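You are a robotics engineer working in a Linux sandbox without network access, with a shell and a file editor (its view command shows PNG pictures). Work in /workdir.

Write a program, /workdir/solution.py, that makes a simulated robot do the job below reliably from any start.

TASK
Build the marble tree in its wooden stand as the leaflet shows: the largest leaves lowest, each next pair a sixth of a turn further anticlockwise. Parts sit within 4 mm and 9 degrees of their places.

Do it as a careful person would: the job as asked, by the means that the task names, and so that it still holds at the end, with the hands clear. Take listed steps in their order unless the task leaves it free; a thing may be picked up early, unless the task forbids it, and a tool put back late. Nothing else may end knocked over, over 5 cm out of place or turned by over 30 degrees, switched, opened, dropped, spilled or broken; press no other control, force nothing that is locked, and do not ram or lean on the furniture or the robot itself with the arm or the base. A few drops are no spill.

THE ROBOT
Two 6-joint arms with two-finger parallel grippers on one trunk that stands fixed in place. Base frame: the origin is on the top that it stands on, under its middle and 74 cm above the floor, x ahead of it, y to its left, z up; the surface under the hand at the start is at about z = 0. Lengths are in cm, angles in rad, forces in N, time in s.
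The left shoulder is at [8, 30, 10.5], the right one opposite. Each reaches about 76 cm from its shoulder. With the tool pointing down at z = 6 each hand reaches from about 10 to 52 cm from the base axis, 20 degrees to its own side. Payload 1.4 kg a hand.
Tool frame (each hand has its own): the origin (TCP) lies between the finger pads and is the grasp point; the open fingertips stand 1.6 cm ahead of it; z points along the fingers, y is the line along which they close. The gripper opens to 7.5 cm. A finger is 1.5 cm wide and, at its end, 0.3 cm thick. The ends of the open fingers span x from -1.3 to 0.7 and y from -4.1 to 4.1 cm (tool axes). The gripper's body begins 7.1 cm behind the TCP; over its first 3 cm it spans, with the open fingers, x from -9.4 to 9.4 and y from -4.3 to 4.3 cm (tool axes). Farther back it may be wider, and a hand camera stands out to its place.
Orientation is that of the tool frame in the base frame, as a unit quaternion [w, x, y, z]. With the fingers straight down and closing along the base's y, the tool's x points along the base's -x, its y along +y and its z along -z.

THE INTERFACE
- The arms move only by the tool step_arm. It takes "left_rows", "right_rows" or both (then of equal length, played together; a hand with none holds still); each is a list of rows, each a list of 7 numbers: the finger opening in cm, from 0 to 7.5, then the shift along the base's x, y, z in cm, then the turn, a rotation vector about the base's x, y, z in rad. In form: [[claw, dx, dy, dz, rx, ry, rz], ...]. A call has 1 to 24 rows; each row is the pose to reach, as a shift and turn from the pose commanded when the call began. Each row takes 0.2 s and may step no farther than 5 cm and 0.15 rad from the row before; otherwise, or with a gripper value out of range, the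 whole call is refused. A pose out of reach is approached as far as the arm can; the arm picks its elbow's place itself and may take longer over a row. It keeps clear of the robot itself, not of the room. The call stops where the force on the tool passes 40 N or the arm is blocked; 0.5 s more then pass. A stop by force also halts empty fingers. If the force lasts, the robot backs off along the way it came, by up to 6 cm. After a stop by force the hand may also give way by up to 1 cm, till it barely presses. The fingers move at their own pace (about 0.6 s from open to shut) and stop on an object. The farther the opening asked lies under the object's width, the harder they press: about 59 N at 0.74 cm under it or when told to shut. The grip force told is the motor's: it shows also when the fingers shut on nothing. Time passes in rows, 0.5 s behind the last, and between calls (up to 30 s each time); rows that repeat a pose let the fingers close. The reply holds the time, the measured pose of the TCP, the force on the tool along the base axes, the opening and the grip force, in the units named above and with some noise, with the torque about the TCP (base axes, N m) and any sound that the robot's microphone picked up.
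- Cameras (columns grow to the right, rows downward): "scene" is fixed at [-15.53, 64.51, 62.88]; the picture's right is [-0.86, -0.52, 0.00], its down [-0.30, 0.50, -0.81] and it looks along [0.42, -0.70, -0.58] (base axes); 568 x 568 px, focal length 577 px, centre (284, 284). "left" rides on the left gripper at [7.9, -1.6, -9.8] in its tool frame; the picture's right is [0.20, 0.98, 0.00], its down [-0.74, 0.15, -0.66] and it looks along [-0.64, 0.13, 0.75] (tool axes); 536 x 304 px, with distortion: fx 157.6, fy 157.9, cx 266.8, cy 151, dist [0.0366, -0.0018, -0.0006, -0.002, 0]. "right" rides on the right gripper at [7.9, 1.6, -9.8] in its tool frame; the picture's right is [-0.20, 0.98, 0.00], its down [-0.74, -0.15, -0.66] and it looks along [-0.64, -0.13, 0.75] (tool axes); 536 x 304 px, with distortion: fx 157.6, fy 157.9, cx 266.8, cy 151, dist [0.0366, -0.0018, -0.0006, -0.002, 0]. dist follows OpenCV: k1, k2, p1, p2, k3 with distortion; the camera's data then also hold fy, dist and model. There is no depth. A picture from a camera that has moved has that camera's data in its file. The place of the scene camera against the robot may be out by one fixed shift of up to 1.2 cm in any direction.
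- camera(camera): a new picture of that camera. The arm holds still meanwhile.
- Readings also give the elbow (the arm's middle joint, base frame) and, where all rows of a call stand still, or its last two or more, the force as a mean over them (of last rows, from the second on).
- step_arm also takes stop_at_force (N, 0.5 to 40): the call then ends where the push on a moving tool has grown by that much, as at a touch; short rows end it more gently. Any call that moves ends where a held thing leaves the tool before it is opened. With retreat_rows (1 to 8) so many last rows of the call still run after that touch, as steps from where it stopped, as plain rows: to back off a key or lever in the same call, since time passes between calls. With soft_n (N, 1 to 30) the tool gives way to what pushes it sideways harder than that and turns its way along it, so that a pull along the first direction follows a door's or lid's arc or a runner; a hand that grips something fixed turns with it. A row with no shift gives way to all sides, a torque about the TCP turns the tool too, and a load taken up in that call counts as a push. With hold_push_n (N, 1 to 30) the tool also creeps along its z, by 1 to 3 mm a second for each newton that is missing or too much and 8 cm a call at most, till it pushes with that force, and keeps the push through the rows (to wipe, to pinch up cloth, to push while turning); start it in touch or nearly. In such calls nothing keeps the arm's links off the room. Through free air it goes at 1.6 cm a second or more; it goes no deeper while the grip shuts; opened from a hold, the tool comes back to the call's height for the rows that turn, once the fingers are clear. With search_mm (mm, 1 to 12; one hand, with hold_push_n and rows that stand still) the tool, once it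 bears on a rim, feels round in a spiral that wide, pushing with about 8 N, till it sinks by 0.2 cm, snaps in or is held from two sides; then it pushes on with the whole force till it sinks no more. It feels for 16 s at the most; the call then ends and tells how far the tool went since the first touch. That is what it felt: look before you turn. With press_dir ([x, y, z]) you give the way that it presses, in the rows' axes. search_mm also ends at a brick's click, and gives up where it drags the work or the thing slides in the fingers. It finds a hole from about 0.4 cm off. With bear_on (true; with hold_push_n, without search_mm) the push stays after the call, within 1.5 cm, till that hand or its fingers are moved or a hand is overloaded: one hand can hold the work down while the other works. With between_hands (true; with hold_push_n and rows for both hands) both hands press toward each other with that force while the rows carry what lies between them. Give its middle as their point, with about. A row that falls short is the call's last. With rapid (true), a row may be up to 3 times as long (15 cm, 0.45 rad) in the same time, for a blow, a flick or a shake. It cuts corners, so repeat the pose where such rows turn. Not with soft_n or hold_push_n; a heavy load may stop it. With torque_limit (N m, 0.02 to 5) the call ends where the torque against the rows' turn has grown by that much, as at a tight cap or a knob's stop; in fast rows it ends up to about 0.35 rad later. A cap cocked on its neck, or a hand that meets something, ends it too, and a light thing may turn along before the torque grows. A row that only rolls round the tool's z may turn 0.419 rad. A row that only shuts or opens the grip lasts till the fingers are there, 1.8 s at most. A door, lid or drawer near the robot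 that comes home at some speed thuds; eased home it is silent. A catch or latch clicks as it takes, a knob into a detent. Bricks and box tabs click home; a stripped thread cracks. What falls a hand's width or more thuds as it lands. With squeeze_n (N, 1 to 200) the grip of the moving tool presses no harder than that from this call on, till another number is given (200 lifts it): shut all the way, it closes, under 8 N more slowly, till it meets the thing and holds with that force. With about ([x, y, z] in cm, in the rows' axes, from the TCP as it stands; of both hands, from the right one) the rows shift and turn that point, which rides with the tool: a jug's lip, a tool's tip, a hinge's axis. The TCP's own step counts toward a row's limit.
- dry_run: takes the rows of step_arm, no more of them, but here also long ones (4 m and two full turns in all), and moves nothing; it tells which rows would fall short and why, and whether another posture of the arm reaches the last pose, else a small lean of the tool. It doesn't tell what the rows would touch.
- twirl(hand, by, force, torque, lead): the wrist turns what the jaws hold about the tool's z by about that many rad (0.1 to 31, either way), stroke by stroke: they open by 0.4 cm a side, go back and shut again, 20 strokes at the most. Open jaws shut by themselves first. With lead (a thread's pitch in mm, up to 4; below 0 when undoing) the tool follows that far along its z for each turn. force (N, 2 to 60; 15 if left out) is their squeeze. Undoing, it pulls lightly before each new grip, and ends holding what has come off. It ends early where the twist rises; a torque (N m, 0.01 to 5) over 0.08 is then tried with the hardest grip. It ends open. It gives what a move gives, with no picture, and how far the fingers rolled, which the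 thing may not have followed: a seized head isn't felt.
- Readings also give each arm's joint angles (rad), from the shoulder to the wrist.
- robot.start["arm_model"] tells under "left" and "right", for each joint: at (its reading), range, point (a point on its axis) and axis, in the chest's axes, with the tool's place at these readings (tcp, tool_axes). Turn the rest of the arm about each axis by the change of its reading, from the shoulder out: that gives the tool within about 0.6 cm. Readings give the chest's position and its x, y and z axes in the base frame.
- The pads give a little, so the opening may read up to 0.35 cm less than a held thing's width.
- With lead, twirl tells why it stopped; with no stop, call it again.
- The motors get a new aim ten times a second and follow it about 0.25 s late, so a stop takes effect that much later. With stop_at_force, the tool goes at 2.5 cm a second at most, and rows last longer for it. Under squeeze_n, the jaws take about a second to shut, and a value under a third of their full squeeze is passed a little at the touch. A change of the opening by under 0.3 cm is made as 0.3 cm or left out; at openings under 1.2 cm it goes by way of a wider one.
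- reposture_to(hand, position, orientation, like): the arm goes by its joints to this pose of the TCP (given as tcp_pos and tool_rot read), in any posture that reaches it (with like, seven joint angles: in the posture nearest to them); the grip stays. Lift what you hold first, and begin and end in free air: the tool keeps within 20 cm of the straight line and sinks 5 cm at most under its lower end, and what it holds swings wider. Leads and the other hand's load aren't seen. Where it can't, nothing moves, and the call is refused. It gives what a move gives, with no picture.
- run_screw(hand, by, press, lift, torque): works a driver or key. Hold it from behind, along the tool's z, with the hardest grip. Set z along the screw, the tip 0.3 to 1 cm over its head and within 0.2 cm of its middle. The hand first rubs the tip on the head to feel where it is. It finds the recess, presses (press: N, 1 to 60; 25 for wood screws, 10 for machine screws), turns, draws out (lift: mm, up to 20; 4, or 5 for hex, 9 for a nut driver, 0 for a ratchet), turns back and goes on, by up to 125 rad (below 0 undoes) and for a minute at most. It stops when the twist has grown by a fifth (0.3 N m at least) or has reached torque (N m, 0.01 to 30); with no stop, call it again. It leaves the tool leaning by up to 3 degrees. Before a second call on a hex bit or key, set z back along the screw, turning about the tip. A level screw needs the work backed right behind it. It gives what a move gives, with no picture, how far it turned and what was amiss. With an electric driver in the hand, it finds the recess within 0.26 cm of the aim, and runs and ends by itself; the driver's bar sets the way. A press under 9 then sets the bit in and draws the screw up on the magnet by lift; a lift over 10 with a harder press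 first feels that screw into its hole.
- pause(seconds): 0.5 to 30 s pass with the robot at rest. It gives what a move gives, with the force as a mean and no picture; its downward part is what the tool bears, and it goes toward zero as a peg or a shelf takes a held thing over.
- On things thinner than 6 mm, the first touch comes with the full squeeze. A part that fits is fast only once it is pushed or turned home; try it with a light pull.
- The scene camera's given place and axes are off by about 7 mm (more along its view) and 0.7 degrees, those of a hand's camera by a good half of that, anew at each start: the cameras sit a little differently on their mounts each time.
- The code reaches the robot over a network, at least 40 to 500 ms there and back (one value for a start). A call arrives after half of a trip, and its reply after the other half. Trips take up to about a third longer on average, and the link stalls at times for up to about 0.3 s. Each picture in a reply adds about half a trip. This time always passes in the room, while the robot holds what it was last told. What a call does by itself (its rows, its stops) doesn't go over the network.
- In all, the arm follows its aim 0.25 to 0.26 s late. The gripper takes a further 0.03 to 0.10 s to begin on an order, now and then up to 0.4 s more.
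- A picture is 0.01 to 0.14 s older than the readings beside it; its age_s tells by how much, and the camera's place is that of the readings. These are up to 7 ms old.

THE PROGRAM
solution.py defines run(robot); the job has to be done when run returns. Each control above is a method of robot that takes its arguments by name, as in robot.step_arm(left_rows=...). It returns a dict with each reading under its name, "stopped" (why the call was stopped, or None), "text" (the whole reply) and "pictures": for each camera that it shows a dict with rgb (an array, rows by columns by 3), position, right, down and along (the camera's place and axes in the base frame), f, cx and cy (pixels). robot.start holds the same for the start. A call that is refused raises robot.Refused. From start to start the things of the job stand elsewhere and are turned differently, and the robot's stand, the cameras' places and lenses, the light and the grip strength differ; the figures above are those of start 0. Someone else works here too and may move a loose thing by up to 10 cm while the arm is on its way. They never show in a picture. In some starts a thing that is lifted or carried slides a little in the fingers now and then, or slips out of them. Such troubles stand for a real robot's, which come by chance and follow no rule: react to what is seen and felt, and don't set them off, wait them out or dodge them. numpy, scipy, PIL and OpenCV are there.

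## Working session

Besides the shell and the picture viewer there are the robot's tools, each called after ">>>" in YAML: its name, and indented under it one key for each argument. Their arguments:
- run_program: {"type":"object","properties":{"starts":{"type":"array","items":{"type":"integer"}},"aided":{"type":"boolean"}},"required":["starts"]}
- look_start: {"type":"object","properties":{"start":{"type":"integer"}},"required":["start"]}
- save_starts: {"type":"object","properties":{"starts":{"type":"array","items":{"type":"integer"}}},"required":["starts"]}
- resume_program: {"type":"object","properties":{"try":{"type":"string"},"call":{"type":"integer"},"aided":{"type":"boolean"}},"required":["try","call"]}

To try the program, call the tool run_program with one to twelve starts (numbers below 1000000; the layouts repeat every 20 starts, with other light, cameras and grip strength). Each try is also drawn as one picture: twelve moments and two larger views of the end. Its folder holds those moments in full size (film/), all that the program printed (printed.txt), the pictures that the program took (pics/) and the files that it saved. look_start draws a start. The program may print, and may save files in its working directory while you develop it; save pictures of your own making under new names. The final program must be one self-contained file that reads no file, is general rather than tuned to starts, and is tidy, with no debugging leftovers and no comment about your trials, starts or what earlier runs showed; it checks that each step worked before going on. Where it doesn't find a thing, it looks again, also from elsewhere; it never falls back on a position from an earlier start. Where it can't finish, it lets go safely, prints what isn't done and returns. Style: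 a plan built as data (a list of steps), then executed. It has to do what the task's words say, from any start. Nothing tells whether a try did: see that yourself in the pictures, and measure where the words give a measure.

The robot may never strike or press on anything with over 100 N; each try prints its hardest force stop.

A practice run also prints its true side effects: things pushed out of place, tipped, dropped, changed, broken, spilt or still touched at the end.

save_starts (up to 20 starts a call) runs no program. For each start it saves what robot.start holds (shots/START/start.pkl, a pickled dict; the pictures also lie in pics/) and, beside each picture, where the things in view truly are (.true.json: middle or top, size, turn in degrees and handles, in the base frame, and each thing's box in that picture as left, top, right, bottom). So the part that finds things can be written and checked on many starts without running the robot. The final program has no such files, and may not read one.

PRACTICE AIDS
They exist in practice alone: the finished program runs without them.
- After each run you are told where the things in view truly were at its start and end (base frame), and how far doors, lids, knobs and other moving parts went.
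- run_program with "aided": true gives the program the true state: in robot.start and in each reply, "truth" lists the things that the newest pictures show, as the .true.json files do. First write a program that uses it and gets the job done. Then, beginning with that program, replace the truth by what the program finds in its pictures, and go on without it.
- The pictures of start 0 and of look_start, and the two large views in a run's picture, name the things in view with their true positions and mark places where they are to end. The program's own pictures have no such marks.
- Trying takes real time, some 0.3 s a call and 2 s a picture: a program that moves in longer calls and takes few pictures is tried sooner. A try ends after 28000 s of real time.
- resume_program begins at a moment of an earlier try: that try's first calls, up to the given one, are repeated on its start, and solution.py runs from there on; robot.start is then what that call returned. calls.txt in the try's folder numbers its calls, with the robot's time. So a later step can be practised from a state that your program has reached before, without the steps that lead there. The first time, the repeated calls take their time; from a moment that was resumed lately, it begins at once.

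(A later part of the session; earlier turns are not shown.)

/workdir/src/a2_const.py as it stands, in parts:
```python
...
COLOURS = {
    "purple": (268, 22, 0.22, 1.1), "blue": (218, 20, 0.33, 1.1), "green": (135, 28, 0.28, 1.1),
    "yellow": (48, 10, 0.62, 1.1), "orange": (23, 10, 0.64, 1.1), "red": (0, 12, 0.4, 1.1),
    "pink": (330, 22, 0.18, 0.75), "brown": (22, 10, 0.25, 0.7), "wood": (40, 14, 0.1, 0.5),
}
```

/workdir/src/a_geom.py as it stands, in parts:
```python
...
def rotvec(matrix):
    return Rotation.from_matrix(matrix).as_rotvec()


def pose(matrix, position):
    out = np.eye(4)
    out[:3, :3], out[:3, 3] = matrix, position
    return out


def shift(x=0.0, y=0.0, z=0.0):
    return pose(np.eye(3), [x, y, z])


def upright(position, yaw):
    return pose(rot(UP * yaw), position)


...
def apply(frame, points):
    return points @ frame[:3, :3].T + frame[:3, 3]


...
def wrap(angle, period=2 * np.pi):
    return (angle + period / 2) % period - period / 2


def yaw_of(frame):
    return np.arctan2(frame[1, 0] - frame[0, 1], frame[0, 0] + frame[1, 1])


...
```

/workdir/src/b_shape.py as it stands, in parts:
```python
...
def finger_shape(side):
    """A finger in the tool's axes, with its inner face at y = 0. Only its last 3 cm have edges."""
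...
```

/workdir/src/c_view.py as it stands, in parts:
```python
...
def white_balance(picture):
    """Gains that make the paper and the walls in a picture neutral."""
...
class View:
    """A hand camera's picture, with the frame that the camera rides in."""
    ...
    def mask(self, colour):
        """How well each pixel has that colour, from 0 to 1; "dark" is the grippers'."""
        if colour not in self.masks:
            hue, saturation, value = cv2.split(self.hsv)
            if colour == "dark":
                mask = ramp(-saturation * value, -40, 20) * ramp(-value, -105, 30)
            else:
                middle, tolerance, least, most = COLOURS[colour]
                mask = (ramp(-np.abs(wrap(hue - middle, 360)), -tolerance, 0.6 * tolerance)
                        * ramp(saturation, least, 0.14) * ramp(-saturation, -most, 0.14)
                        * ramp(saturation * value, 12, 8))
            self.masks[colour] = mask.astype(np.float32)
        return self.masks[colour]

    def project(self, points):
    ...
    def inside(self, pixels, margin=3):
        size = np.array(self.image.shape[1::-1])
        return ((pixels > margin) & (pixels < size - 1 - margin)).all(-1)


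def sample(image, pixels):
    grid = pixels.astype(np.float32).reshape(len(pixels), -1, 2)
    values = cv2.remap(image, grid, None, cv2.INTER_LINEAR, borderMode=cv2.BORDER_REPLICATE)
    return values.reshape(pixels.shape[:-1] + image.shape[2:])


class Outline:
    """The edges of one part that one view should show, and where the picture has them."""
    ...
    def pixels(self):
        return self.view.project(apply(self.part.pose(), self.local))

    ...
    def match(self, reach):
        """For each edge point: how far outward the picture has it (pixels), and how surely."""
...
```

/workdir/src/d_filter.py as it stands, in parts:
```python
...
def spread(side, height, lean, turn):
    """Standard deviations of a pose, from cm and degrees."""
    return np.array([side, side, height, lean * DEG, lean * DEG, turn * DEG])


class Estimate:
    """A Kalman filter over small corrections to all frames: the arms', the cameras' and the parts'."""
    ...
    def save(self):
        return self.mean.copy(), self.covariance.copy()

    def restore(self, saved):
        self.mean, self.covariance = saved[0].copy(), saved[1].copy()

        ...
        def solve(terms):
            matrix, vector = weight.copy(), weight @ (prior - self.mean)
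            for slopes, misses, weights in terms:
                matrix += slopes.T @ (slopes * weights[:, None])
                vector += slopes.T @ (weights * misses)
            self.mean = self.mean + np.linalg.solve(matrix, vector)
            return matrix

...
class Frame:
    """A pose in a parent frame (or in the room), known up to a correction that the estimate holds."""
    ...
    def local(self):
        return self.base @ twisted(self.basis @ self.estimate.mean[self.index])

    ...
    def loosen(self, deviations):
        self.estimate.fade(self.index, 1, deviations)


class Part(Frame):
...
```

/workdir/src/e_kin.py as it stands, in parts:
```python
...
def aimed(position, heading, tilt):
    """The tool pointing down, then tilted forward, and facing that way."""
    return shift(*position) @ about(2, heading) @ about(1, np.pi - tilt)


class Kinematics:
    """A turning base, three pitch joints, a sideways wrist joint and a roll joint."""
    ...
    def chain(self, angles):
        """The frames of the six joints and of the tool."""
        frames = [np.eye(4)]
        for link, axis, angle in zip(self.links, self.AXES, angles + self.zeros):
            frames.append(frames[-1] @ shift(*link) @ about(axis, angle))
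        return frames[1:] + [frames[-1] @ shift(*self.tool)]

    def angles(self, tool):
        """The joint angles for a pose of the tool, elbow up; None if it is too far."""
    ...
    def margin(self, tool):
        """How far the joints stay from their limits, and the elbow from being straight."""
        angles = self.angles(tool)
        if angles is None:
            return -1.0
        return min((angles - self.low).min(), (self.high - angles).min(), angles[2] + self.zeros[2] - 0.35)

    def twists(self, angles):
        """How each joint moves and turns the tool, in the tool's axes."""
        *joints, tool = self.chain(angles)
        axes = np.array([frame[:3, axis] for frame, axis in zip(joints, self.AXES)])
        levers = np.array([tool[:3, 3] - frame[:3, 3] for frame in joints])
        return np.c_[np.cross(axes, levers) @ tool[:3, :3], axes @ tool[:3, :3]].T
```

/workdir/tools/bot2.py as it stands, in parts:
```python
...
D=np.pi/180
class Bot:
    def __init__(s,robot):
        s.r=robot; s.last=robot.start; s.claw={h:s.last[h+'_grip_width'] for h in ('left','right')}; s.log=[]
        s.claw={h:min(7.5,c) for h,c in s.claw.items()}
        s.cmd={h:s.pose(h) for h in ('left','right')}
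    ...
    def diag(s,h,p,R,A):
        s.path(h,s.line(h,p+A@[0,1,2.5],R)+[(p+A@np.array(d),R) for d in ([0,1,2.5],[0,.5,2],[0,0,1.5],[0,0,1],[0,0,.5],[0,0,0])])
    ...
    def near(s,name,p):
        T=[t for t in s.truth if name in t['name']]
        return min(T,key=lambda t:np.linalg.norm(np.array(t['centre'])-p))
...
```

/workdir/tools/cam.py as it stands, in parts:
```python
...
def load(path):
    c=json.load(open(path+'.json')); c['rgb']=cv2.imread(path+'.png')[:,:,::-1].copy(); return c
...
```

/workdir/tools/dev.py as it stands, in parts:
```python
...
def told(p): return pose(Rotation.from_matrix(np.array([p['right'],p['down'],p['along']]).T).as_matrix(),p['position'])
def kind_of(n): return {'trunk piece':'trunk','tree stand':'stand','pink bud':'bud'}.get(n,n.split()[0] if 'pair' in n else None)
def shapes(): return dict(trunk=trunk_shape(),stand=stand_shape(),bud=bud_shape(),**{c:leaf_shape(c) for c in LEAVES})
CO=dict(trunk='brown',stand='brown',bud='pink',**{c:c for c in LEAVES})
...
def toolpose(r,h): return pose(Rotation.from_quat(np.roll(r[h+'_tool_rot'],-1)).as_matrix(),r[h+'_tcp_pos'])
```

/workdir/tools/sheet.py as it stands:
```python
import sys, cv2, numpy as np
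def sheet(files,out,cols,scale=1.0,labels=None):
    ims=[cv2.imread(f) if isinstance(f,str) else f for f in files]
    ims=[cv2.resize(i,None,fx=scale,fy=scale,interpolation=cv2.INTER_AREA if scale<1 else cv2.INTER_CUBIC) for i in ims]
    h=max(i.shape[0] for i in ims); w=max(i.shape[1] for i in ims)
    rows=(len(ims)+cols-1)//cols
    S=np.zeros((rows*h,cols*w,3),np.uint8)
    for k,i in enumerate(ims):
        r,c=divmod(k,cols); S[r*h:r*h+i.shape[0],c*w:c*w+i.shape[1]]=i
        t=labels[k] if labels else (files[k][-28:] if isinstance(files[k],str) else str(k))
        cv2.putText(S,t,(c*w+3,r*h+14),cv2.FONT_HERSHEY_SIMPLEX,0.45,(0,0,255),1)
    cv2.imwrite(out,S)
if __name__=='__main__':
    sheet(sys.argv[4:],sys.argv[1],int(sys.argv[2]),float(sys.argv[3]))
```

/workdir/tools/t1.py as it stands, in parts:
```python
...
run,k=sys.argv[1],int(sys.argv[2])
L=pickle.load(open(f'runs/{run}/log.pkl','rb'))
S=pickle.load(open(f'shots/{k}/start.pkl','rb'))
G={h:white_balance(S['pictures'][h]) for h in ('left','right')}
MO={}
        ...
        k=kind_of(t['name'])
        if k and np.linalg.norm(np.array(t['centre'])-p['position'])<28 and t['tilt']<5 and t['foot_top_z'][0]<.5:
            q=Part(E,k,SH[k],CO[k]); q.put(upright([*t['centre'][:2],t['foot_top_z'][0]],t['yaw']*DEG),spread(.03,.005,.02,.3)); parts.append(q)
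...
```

View /workdir/view/a.png

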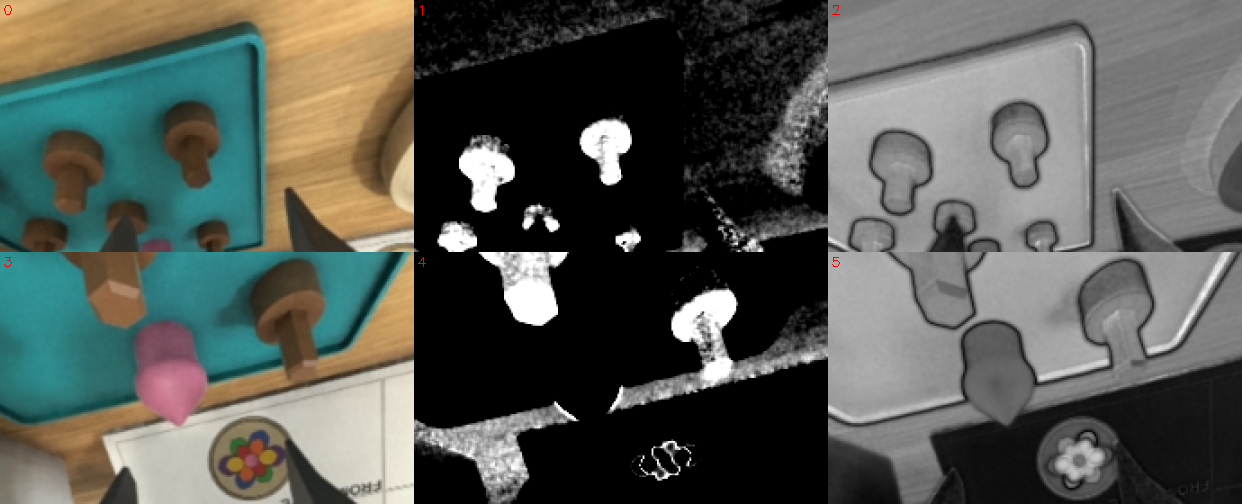

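```bash
cd /workdir && python3 - <<'E'
import re
s=open('src/c_view.py').read()
s=s.replace('''            else:
                middle, tolerance, least, most = COLOURS[colour]
''','''            else:
                middle, tolerance, least, most = COLOURS[colour]
                if colour == "brown":  # In the shade it takes on the colour of what is near.
                    widening = np.interp(value, [60, 110, 170], [20, 6, 0])
                    middle, tolerance = middle + widening, tolerance + widening
''')
open('src/c_view.py','w').write(s)
s=open('src/a2_const.py').read()
s=s.replace('"brown": (22, 10, 0.25, 0.7)','"brown": (21, 11, 0.2, 0.72)')
open('src/a2_const.py','w').write(s)
E
python3 tools/t1.py 006_start12 12 | tail -16
cat > tools/reg.py <<'E'
from dev import *
res=pickle.load(open('res.pkl','rb')); S=pickle.load(open('shots/12/start.pkl','rb'))
for h in ('left','right'):
    K=Kinematics(S['arm_model'][h],np.array(S['chest position']))
    A=[];y=[];W=[]
    for c,tool,true,ja,cov in res:
        if c!=h: continue
        q=K.angles(tool); D=inv(tool)@true; e=np.r_[D[:3,3],rotvec(D[:3,:3])]
        ja=np.array(ja)[[0,1,3,4,5,6]]
        if len(A)<2: print(q,ja)
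        J=K.twists(q); A.append(J); y.append(e); W.append(np.linalg.inv(cov*4+np.diag(spread(.05,.05,.2,.2)**2)))
        if h=='right': print(q,np.linalg.solve(J,e)*1000,np.sqrt(np.diag(np.linalg.solve(J,np.linalg.solve(J,cov).T)))*1000)
    N=sum(a.T@w@a for a,w in zip(A,W)); x=np.linalg.solve(N,sum(a.T@w@b for a,w,b in zip(A,W,y)))
    R=np.array([b-a@x for a,b in zip(A,y)])*[1,1,1,57,57,57]
    print(h,'offsets mrad',x*1000,'res rms',np.sqrt((R**2).mean(0)),'median',np.median(abs(R),0))
E
python3 tools/reg.py
```

```text
24 trunks [-0.17  0.33  0.08] [ 2.26  0.85 -2.37] tru0.64 tru0.70 tru0.80 tru0.72 tru0.93 tru0.91 bud0.98 0.14
25 trunks [-0.12  0.03  0.33] [ 2.04  1.46 -2.93] sta0.52 tru0.81 tru0.76 tru0.73 tru0.97 tru0.90 tru0.78 bud0.47 0.15
26 trunks [-0.03  0.34  0.3 ] [ 2.    0.45 -2.61] tru0.61 tru0.73 tru0.60 tru0.84 tru0.86 bud0.94 0.1
27 trunks [-0.23  0.14 -0.25] [ 2.67  1.99 -1.86] sta0.52 tru0.74 tru0.72 tru0.57 tru0.64 tru0.58 tru0.78 bud0.94 0.16
28 trunks [-0.15  0.43 -0.01] [ 3.42  0.82 -2.31] tru0.52 tru0.74 tru0.70 tru0.54 tru0.94 tru0.96 bud0.70 0.13
29 trunks [-0.1   0.42 -0.22] [ 3.26  0.59 -1.7 ] tru0.74 tru0.79 tru0.76 tru0.67 tru0.93 tru0.84 bud0.81 0.13
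30 trunks [-0.37  0.17 -0.05] [ 2.7   0.06 -1.76] tru0.77 tru0.98 tru0.54 bud0.74 0.09
31 trunks [-0.29  0.42 -0.44] [ 2.87  1.15 -0.65] tru0.61 tru0.75 tru0.46 bud0.85 0.08
32 trunks [-0.13  0.24  0.2 ] [ 4.25  1.21 -2.26] tru0.66 tru0.42 tru0.63 tru0.60 tru0.87 bud0.86 0.11
33 stand [-0.29 -0.36  0.02] [ 1.56  2.5  -2.19] sta0.68 tru0.89 tru0.87 tru0.72 tru1.00 0.1
34 stand [-0.   -0.8   0.36] [ 0.62  2.   -0.51] sta0.87 0.03
35 stand [ 0.04 -0.86  0.35] [-0.09  2.15 -3.65] sta0.82 yel0.32 ora0.11 0.06
36 stand [ 0.04 -0.95 -0.43] [0.88 3.3  0.39] sta0.44 0.04
37 stand [ 0.06 -0.93 -0.77] [ 1.24  3.48 -0.81] sta0.75 pur0.45 yel0.62 0.07
38 stand [-0.53  0.42  0.14] [-1.16 -1.35  0.07] sta0.30 0.05
39 stand [-0.26 -0.92 -0.06] [ 0.77  2.95 -0.23] sta0.95 0.03
[-0.47  0.38  1.65  1.1   0.01 -0.46] [0.47 0.38 1.65 1.1  1.56 0.46]
[-0.71 -0.11  2.23  0.69 -0.29 -0.66] [ 0.71 -0.12  2.23  0.69  1.85  0.66]
left offsets mrad [-13.64 -35.26  25.33 -24.64  -9.47 -15.55] res rms [0.24 0.19 0.31 0.4  0.73 0.22] median [0.17 0.15 0.2  0.26 0.67 0.18]
[-0.11 -0.05  1.88  1.13 -0.02 -0.11] [-0.11 -0.05  1.88  1.13  1.55 -0.11]
[-0.11 -0.05  1.88  1.13 -0.02 -0.11] [-13.97   9.73 -12.62  21.29 -31.82  33.93] [5.11 6.35 6.42 5.36 6.26 5.66]
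[-0.    0.15  1.87  1.11 -0.   -0.  ] [-0.    0.15  1.88  1.11  1.57 -0.  ]
[-0.    0.15  1.87  1.11 -0.   -0.  ] [-25.42  16.53 -28.12  37.19 -35.35  26.08] [1.31 3.18 3.17 2.84 1.37 1.9 ]
[-0.16  0.32  1.66  1.14 -0.   -0.16] [-11.77   8.41 -21.85  26.77 -32.76  34.22] [3.72 6.61 7.44 6.44 6.16 5.67]
[-0.01 -0.42  2.4   0.74 -0.   -0.01] [-29.13  27.34 -13.56  21.42 -40.72  22.12] [2.39 2.94 2.55 2.43 2.44 3.06]
[-0.35 -0.26  2.28  0.8  -0.34 -0.8 ] [-18.36  13.39  -9.1   16.46 -41.44  39.31] [3.05 3.68 3.28 3.52 4.   4.32]
[-0.23 -0.31  2.33  0.69  0.11  0.24] [-19.07  17.08 -10.65  19.98 -43.57  32.18] [3.46 3.49 3.44 3.63 4.83 3.7 ]
[-0.22  0.06  2.    0.63 -0.08 -0.18] [-18.73  -6.13   6.87   8.02 -36.26  30.6 ] [2.82 4.63 5.28 5.27 5.6  4.  ]
[-0.25 -0.17  2.29  0.31 -0.18 -0.2 ] [ -9.25  11.44  -2.71  17.89 -31.29  30.62] [2.65 4.1  4.89 5.36 5.33 3.35]
[-0.45  0.04  1.99  0.96 -0.6  -1.3 ] [-24.92  24.43 -24.29  35.58 -54.77  27.83] [2.16 3.97 4.01 4.22 3.22 3.84]
[ 0.39 -0.15  1.98  1.02  0.11  0.37] [-36.02  12.9  -15.62  34.29 -39.36  14.04] [2.78 4.13 4.23 3.21 2.64 3.  ]
[ 0.66  0.39  1.45  1.3   0.01 -0.02] [-31.42   0.02 -11.27  31.8  -30.24 -22.25] [ 6.47  6.87  9.51  7.25  4.6  42.18]
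[ 0.67  0.58  1.36  1.21  0.   -0.03] [-32.82   8.59 -22.16  43.97 -22.35  30.7 ] [1.78 4.64 6.47 4.91 2.45 3.43]
[ 0.67  0.05  2.08  0.58 -0.02 -0.04] [-52.83  13.25  -5.15  28.04 -68.61 -33.82] [ 5.34  4.76  6.76  7.46 21.   49.91]
[ 0.8  -0.16  2.34  0.25  0.42  0.43] [-55.41   2.31   3.64  23.96 -71.33   7.37] [3.32 2.1  2.86 3.11 5.34 4.14]
[ 0.47 -0.08  2.26  0.39 -0.62 -0.73] [ 37.66 -25.63  15.19 -12.04  43.9   18.53] [10.28 18.11 22.71 39.06 32.05 60.44]
[ 0.64 -0.02  1.72  0.99 -0.03 -0.05] [-42.62   1.3   -6.76  39.02 -54.31 -16.87] [ 7.38  9.77 12.03  8.95 21.18 46.84]
right offsets mrad [-25.85   7.07  -9.51  27.   -39.06  21.05] res rms [0.25 0.39 0.23 0.77 0.64 1.34] median [0.23 0.33 0.21 0.37 0.42 0.27]
```

```bash
cd /workdir && cat > tools/v.py <<'E'
from dev import *
for k in range(20):
    S=pickle.load(open(f'shots/{k}/start.pkl','rb'))
    T=json.load(open(f'shots/{k}/pics/000_scene.true.json'))['things']
    g=lambda n:[t for t in T if n in t['name']]
    st=g('stand'); lf=g('leaflet'); tr=g('trunk piece')+g('bud')
    print(k,'stand',st and (st[0]['centre'][:2],st[0]['yaw']),'leaflet',lf and (lf[0]['centre'][:2],lf[0]['yaw']),'ymin',min(t['centre'][1] for t in tr),'xmax',max(t['centre'][0] for t in tr),'R',S['right_tcp_pos'],[ (t['name'],t['centre'],t['size']) for t in T if not kind_of(t['name']) and 'tray' not in t['name'] and 'leaflet' not in t['name']])
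for h in ('left','right'):
    K=Kinematics(S['arm_model'][h],np.array(S['chest position'])); print(K.low,K.high,K.links,K.tool, K.chain(K.angles(toolpose(S,h)))[-1]-toolpose(S,h) if 0 else '',K.angles(toolpose(S,h)),S[h+'_joint angles'])
for tilt in (-10,0,10,20,35):
    print(tilt,[ (r,max([z for z in range(0,45) if K.margin(aimed([8+r,-30,z],0,tilt*DEG))>.1] or [-1])) for r in (12,15,18,21,25,30,35,40,45,50,55)])
E
python3 tools/v.py
```

```text
0 stand ([28.9, -9.1], -83.0) leaflet ([52.1, -26.2], -90.0) ymin -39.9 xmax 35.9 R [39.72, -29.51, 12.36] []
1 stand ([27.6, -9.1], -94.0) leaflet [] ymin -39.8 xmax 38.8 R [39.53, -29.56, 12.57] []
2 stand ([28.0, -7.6], -95.0) leaflet [] ymin -38.2 xmax 37.1 R [39.76, -29.58, 12.41] []
3 stand ([29.4, -8.3], -86.0) leaflet ([56.4, -23.0], -99.0) ymin -42.8 xmax 37.6 R [39.64, -29.52, 12.4] []
4 stand ([28.8, -7.7], -179.0) leaflet ([55.0, -24.8], -87.0) ymin -42.5 xmax 34.9 R [39.37, -29.6, 12.8] []
5 stand ([24.6, -13.8], -83.0) leaflet [] ymin -46.3 xmax 30.1 R [18.91, -53.03, 12.37] [('shirt basket', [31.5, -65.5, 4.5], [30.0, 23.0, 9.0])]
6 stand ([32.3, -9.0], -94.0) leaflet [] ymin -42.5 xmax 34.2 R [39.67, -29.54, 12.42] []
7 stand ([32.2, -6.8], -94.0) leaflet ([56.5, -23.5], -92.0) ymin -41.9 xmax 34.9 R [39.74, -29.55, 12.37] []
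8 stand ([34.1, -10.7], -91.0) leaflet [] ymin -40.5 xmax 36.4 R [39.72, -29.6, 12.46] []
9 stand ([30.0, -3.4], -80.0) leaflet [] ymin -35.4 xmax 35.3 R [39.76, -29.6, 12.46] []
10 stand ([21.5, -8.4], -7.0) leaflet [] ymin -39.5 xmax 34.7 R [39.68, -29.61, 12.35] []
11 stand ([28.7, -7.2], -88.0) leaflet [] ymin -40.0 xmax 35.3 R [39.83, -29.5, 12.39] []
12 stand ([32.0, -9.6], -179.0) leaflet ([57.3, -23.9], -92.0) ymin -42.7 xmax 39.2 R [39.77, -29.56, 12.4] []
13 stand ([28.6, -8.6], -173.0) leaflet [] ymin -41.1 xmax 36.5 R [39.76, -29.54, 12.41] []
14 stand ([30.1, -8.3], 2.0) leaflet [] ymin -43.1 xmax 34.8 R [39.72, -29.56, 12.44] []
15 stand ([33.8, -7.8], -2.0) leaflet [] ymin -39.3 xmax 36.1 R [39.78, -29.53, 12.74] []
16 stand ([23.2, 2.0], 99.0) leaflet [] ymin -28.6 xmax 36.3 R [39.69, -29.55, 12.41] []
17 stand ([22.0, -13.6], -104.0) leaflet ([54.5, -29.6], -90.0) ymin -45.9 xmax 36.1 R [39.71, -29.57, 12.41] []
18 stand ([29.2, 3.1], -93.0) leaflet [] ymin -32.2 xmax 37.6 R [39.7, -29.63, 12.41] []
19 stand ([29.5, -20.5], -89.0) leaflet [] ymin -50.0 xmax 35.8 R [16.7, -53.74, 12.43] []
[-3.02 -1.54  0.03 -1.54 -1.54 -2.06] [2.58 2.06 3.05 1.54 1.54 2.06] [array([ 6.  , 30.01,  0.  ]), array([ 2. , -0. , 10.5]), array([ 0. ,  0. , 26.4]), array([ 0.  ,  0.  , 25.22]), array([0. , 0. , 7.4]), array([0., 0., 0.])] [ 4.4  -0.   16.62]  [-0.01  0.44  1.27  1.44  0.01 -0.01] [0.009, 0.438, 0.0, 1.272, 1.44, 1.566, 0.01]
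[-2.58 -1.54  0.03 -1.54 -1.54 -2.06] [3.02 2.06 3.05 1.54 1.54 2.06] [array([  6.  , -29.99,   0.  ]), array([ 2. ,  0. , 10.5]), array([ 0.  ,  0.  , 26.41]), array([ 0.  ,  0.  , 25.22]), array([0.  , 0.  , 7.39]), array([0., 0., 0.])] [ 4.4  -0.   16.64]  [-1.    0.04  1.79  1.31  0.01 -1.  ] [-0.998, 0.037, 0.0, 1.792, 1.314, 1.581, -0.997]
-10 [(12, 11), (15, 12), (18, 12), (21, 11), (25, 10), (30, 8), (35, 4), (40, -1), (45, -1), (50, -1), (55, -1)]
0 [(12, 14), (15, 14), (18, 15), (21, 15), (25, 15), (30, 13), (35, 11), (40, 7), (45, -1), (50, -1), (55, -1)]
10 [(12, 16), (15, 17), (18, 18), (21, 19), (25, 19), (30, 18), (35, 17), (40, 14), (45, 8), (50, -1), (55, -1)]
20 [(12, 19), (15, 21), (18, 22), (21, 23), (25, 23), (30, 23), (35, 22), (40, 20), (45, 15), (50, 7), (55, -1)]
35 [(12, 24), (15, 27), (18, 28), (21, 29), (25, 30), (30, 31), (35, 30), (40, 28), (45, 24), (50, 19), (55, 11)]
```

```bash
cd /workdir && cat > tools/t3.py <<'E'
from dev import *
SH=shapes(); F=[finger_shape(1),finger_shape(-1)]
def strength(o,mode):
    px=o.pixels(); peg=(o.colours=='brown')&(np.linalg.norm(o.local[:,:2],axis=1)<.8)
    g=np.linalg.norm(sample(o.view.image,px+.6*o.normals)-sample(o.view.image,px-.6*o.normals),axis=2 if px.ndim==3 else 1)
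    if mode==1:
        g1=np.linalg.norm(sample(o.view.image,px+1.8*o.normals)-sample(o.view.image,px+.6*o.normals),axis=1)
        g2=np.linalg.norm(sample(o.view.image,px-1.8*o.normals)-sample(o.view.image,px-.6*o.normals),axis=1)
        return (o.spans*peg)@(np.sqrt(g+2)-np.sqrt((g1+g2)/2+2))
    if mode==2:
        off,tr=o.match(1.5); return (o.spans*peg)@(tr*(np.exp(-(off/.6)**2)-.3))
    return (o.spans*peg)@np.sqrt(g)/(o.spans@peg)
out=[]
for run,k in (('006_start12',12),('008_start0',0),('009_start0',0)):
  L=pickle.load(open(f'runs/{run}/log.pkl','rb')); S=pickle.load(open(f'shots/{k}/start.pkl','rb'))
  G={h:white_balance(S['pictures'][h]) for h in ('left','right')}
  for i,(tag,c,r,last) in enumerate(L[:40]):
    if c=='scene': continue
    p=r['pictures'][c]; tool=toolpose(last,c)
    E=Estimate(); hand=Frame(E,None,tool,spread(.7,.7,3,3)); cam=Frame(E,hand,inv(tool)@told(p),np.full(6,1e-4))
    v=View(p,cam,G[c]); parts=[]; fs=[]
    for f,sg in zip(F,(1,-1)):
        q=Part(E,'f',f,'dark'); q.put(tool@shift(y=sg*last[c+'_grip_width']/2),np.full(6,1e-3),hand); fs.append(q)
    for t in r['truth']:
        kk=kind_of(t['name'])
        if kk in('trunk','stand') and np.linalg.norm(np.array(t['centre'])-p['position'])<28 and t['tilt']<5 and t['foot_top_z'][0]<.5:
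            q=Part(E,kk,SH[kk],CO[kk]); q.put(upright([*t['centre'][:2],t['foot_top_z'][0]],t['yaw']*DEG),spread(.1,.02,.5,.3)); parts.append(q)
    if not parts: continue
    ag=E.fit([v],parts,fs,search=20)
    for q in parts:
        d=np.linalg.norm(q.pose()[:3,3]-cam.pose()[:3,3])
        if d>21 or ag[q][1]<40 or ag[q][0]<.5*ag[q][1] or not v.inside(v.project(apply(q.pose(),np.array([[0,0,3.]]))),12)[0]: continue
        if q.name=='stand' and any(t['name']=='trunk piece' and t['foot_top_z'][0]>.6 for t in r['truth']): continue
        b=q.base; Y=np.arange(-30,30,3); sc=[]
        for y in Y:
            q.base=b@upright([0,0,0],y*DEG); o=Outline(v,q,parts+fs); sc.append([strength(o,m) for m in range(3)])
        q.base=b; best=Y[np.argmax(sc,0)]
        sv=E.save(); q.base=b@upright([0,0,0],best[1]*DEG); q.loosen(spread(.05,.0,0,8)); E.fit([v],[q],parts+fs,search=0)
        fin=wrap(yaw_of(q.pose())-yaw_of(b),60*DEG)/DEG; sd=np.sqrt(E.covariance[q.index[5],q.index[5]])/DEG; E.restore(sv); q.base=b
        print(run,i,q.name,round(d),best,round(fin,1),round(sd,1)); out.append([*best,fin])
out=np.array(out); print(np.sqrt((out**2).mean(0)),np.median(abs(out),0))
E
python3 tools/t3.py
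```

```text
006_start12 24 trunk 20 [-3 -3 -3] -1.3 2.9
006_start12 24 trunk 21 [0 0 0] 0.1 2.8
006_start12 25 trunk 17 [0 3 3] 1.8 2.8
006_start12 25 trunk 19 [ 0 -6  0] -2.1 2.3
006_start12 25 trunk 21 [-3 -3  0] -1.6 3.9
006_start12 26 trunk 19 [3 0 0] -0.3 3.6
006_start12 26 trunk 17 [0 0 0] -0.4 2.9
006_start12 26 trunk 19 [ 0  0 -3] -0.6 3.2
006_start12 27 trunk 16 [-3  0 -3] -2.6 3.2
006_start12 27 trunk 18 [0 0 0] 0.0 3.6
006_start12 28 trunk 17 [0 0 0] 0.1 2.2
006_start12 28 trunk 14 [0 0 0] -1.2 1.9
006_start12 28 trunk 14 [0 0 0] -0.5 1.2
006_start12 28 trunk 18 [0 0 0] -0.2 3.3
006_start12 28 trunk 18 [0 0 0] -1.2 2.6
006_start12 29 trunk 13 [0 0 0] 0.7 1.1
006_start12 29 trunk 15 [0 0 0] -0.2 2.3
006_start12 29 trunk 19 [0 3 0] 0.0 2.8
006_start12 29 trunk 21 [-3 -3  0] -1.3 3.1
006_start12 29 trunk 18 [-9  0  0] -1.0 4.2
006_start12 30 trunk 16 [0 0 0] 1.2 2.1
006_start12 30 trunk 13 [0 0 0] -0.2 1.3
006_start12 30 trunk 15 [0 0 0] 0.2 1.5
006_start12 31 trunk 15 [3 3 0] 0.5 1.8
006_start12 31 trunk 11 [0 0 0] 0.1 1.1
006_start12 32 trunk 19 [0 0 0] -0.7 1.7
006_start12 32 trunk 15 [0 0 0] 0.3 1.8
006_start12 32 trunk 13 [0 0 0] 0.6 1.3
006_start12 35 stand 16 [6 6 3] 4.0 3.0
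006_start12 36 stand 16 [-3 -3 -3] -1.5 3.5
006_start12 37 stand 14 [-18 -18  -9] -19.0 4.0
006_start12 38 stand 14 [0 3 0] 0.8 3.3
008_start0 0 trunk 17 [0 0 0] 0.2 1.8
008_start0 0 trunk 17 [3 3 0] 1.0 2.2
008_start0 0 trunk 20 [0 0 0] 0.0 1.8
008_start0 0 trunk 20 [-3 -3  0] -1.7 3.1
008_start0 0 trunk 20 [ 6  6 -6] 4.2 5.4
008_start0 1 trunk 11 [0 0 0] 0.5 1.3
008_start0 1 trunk 12 [0 0 0] 0.1 1.4
008_start0 1 trunk 16 [0 0 0] -0.2 3.8
008_start0 3 trunk 16 [3 3 0] 1.6 2.0
008_start0 3 trunk 20 [ 0  0 -3] 1.4 5.0
008_start0 13 stand 19 [-3 -3  3] 0.5 2.3
008_start0 18 stand 17 [3 3 3] 2.6 2.8
[3.65 3.53 2.12 3.17] [0.   0.   0.   0.67]
```

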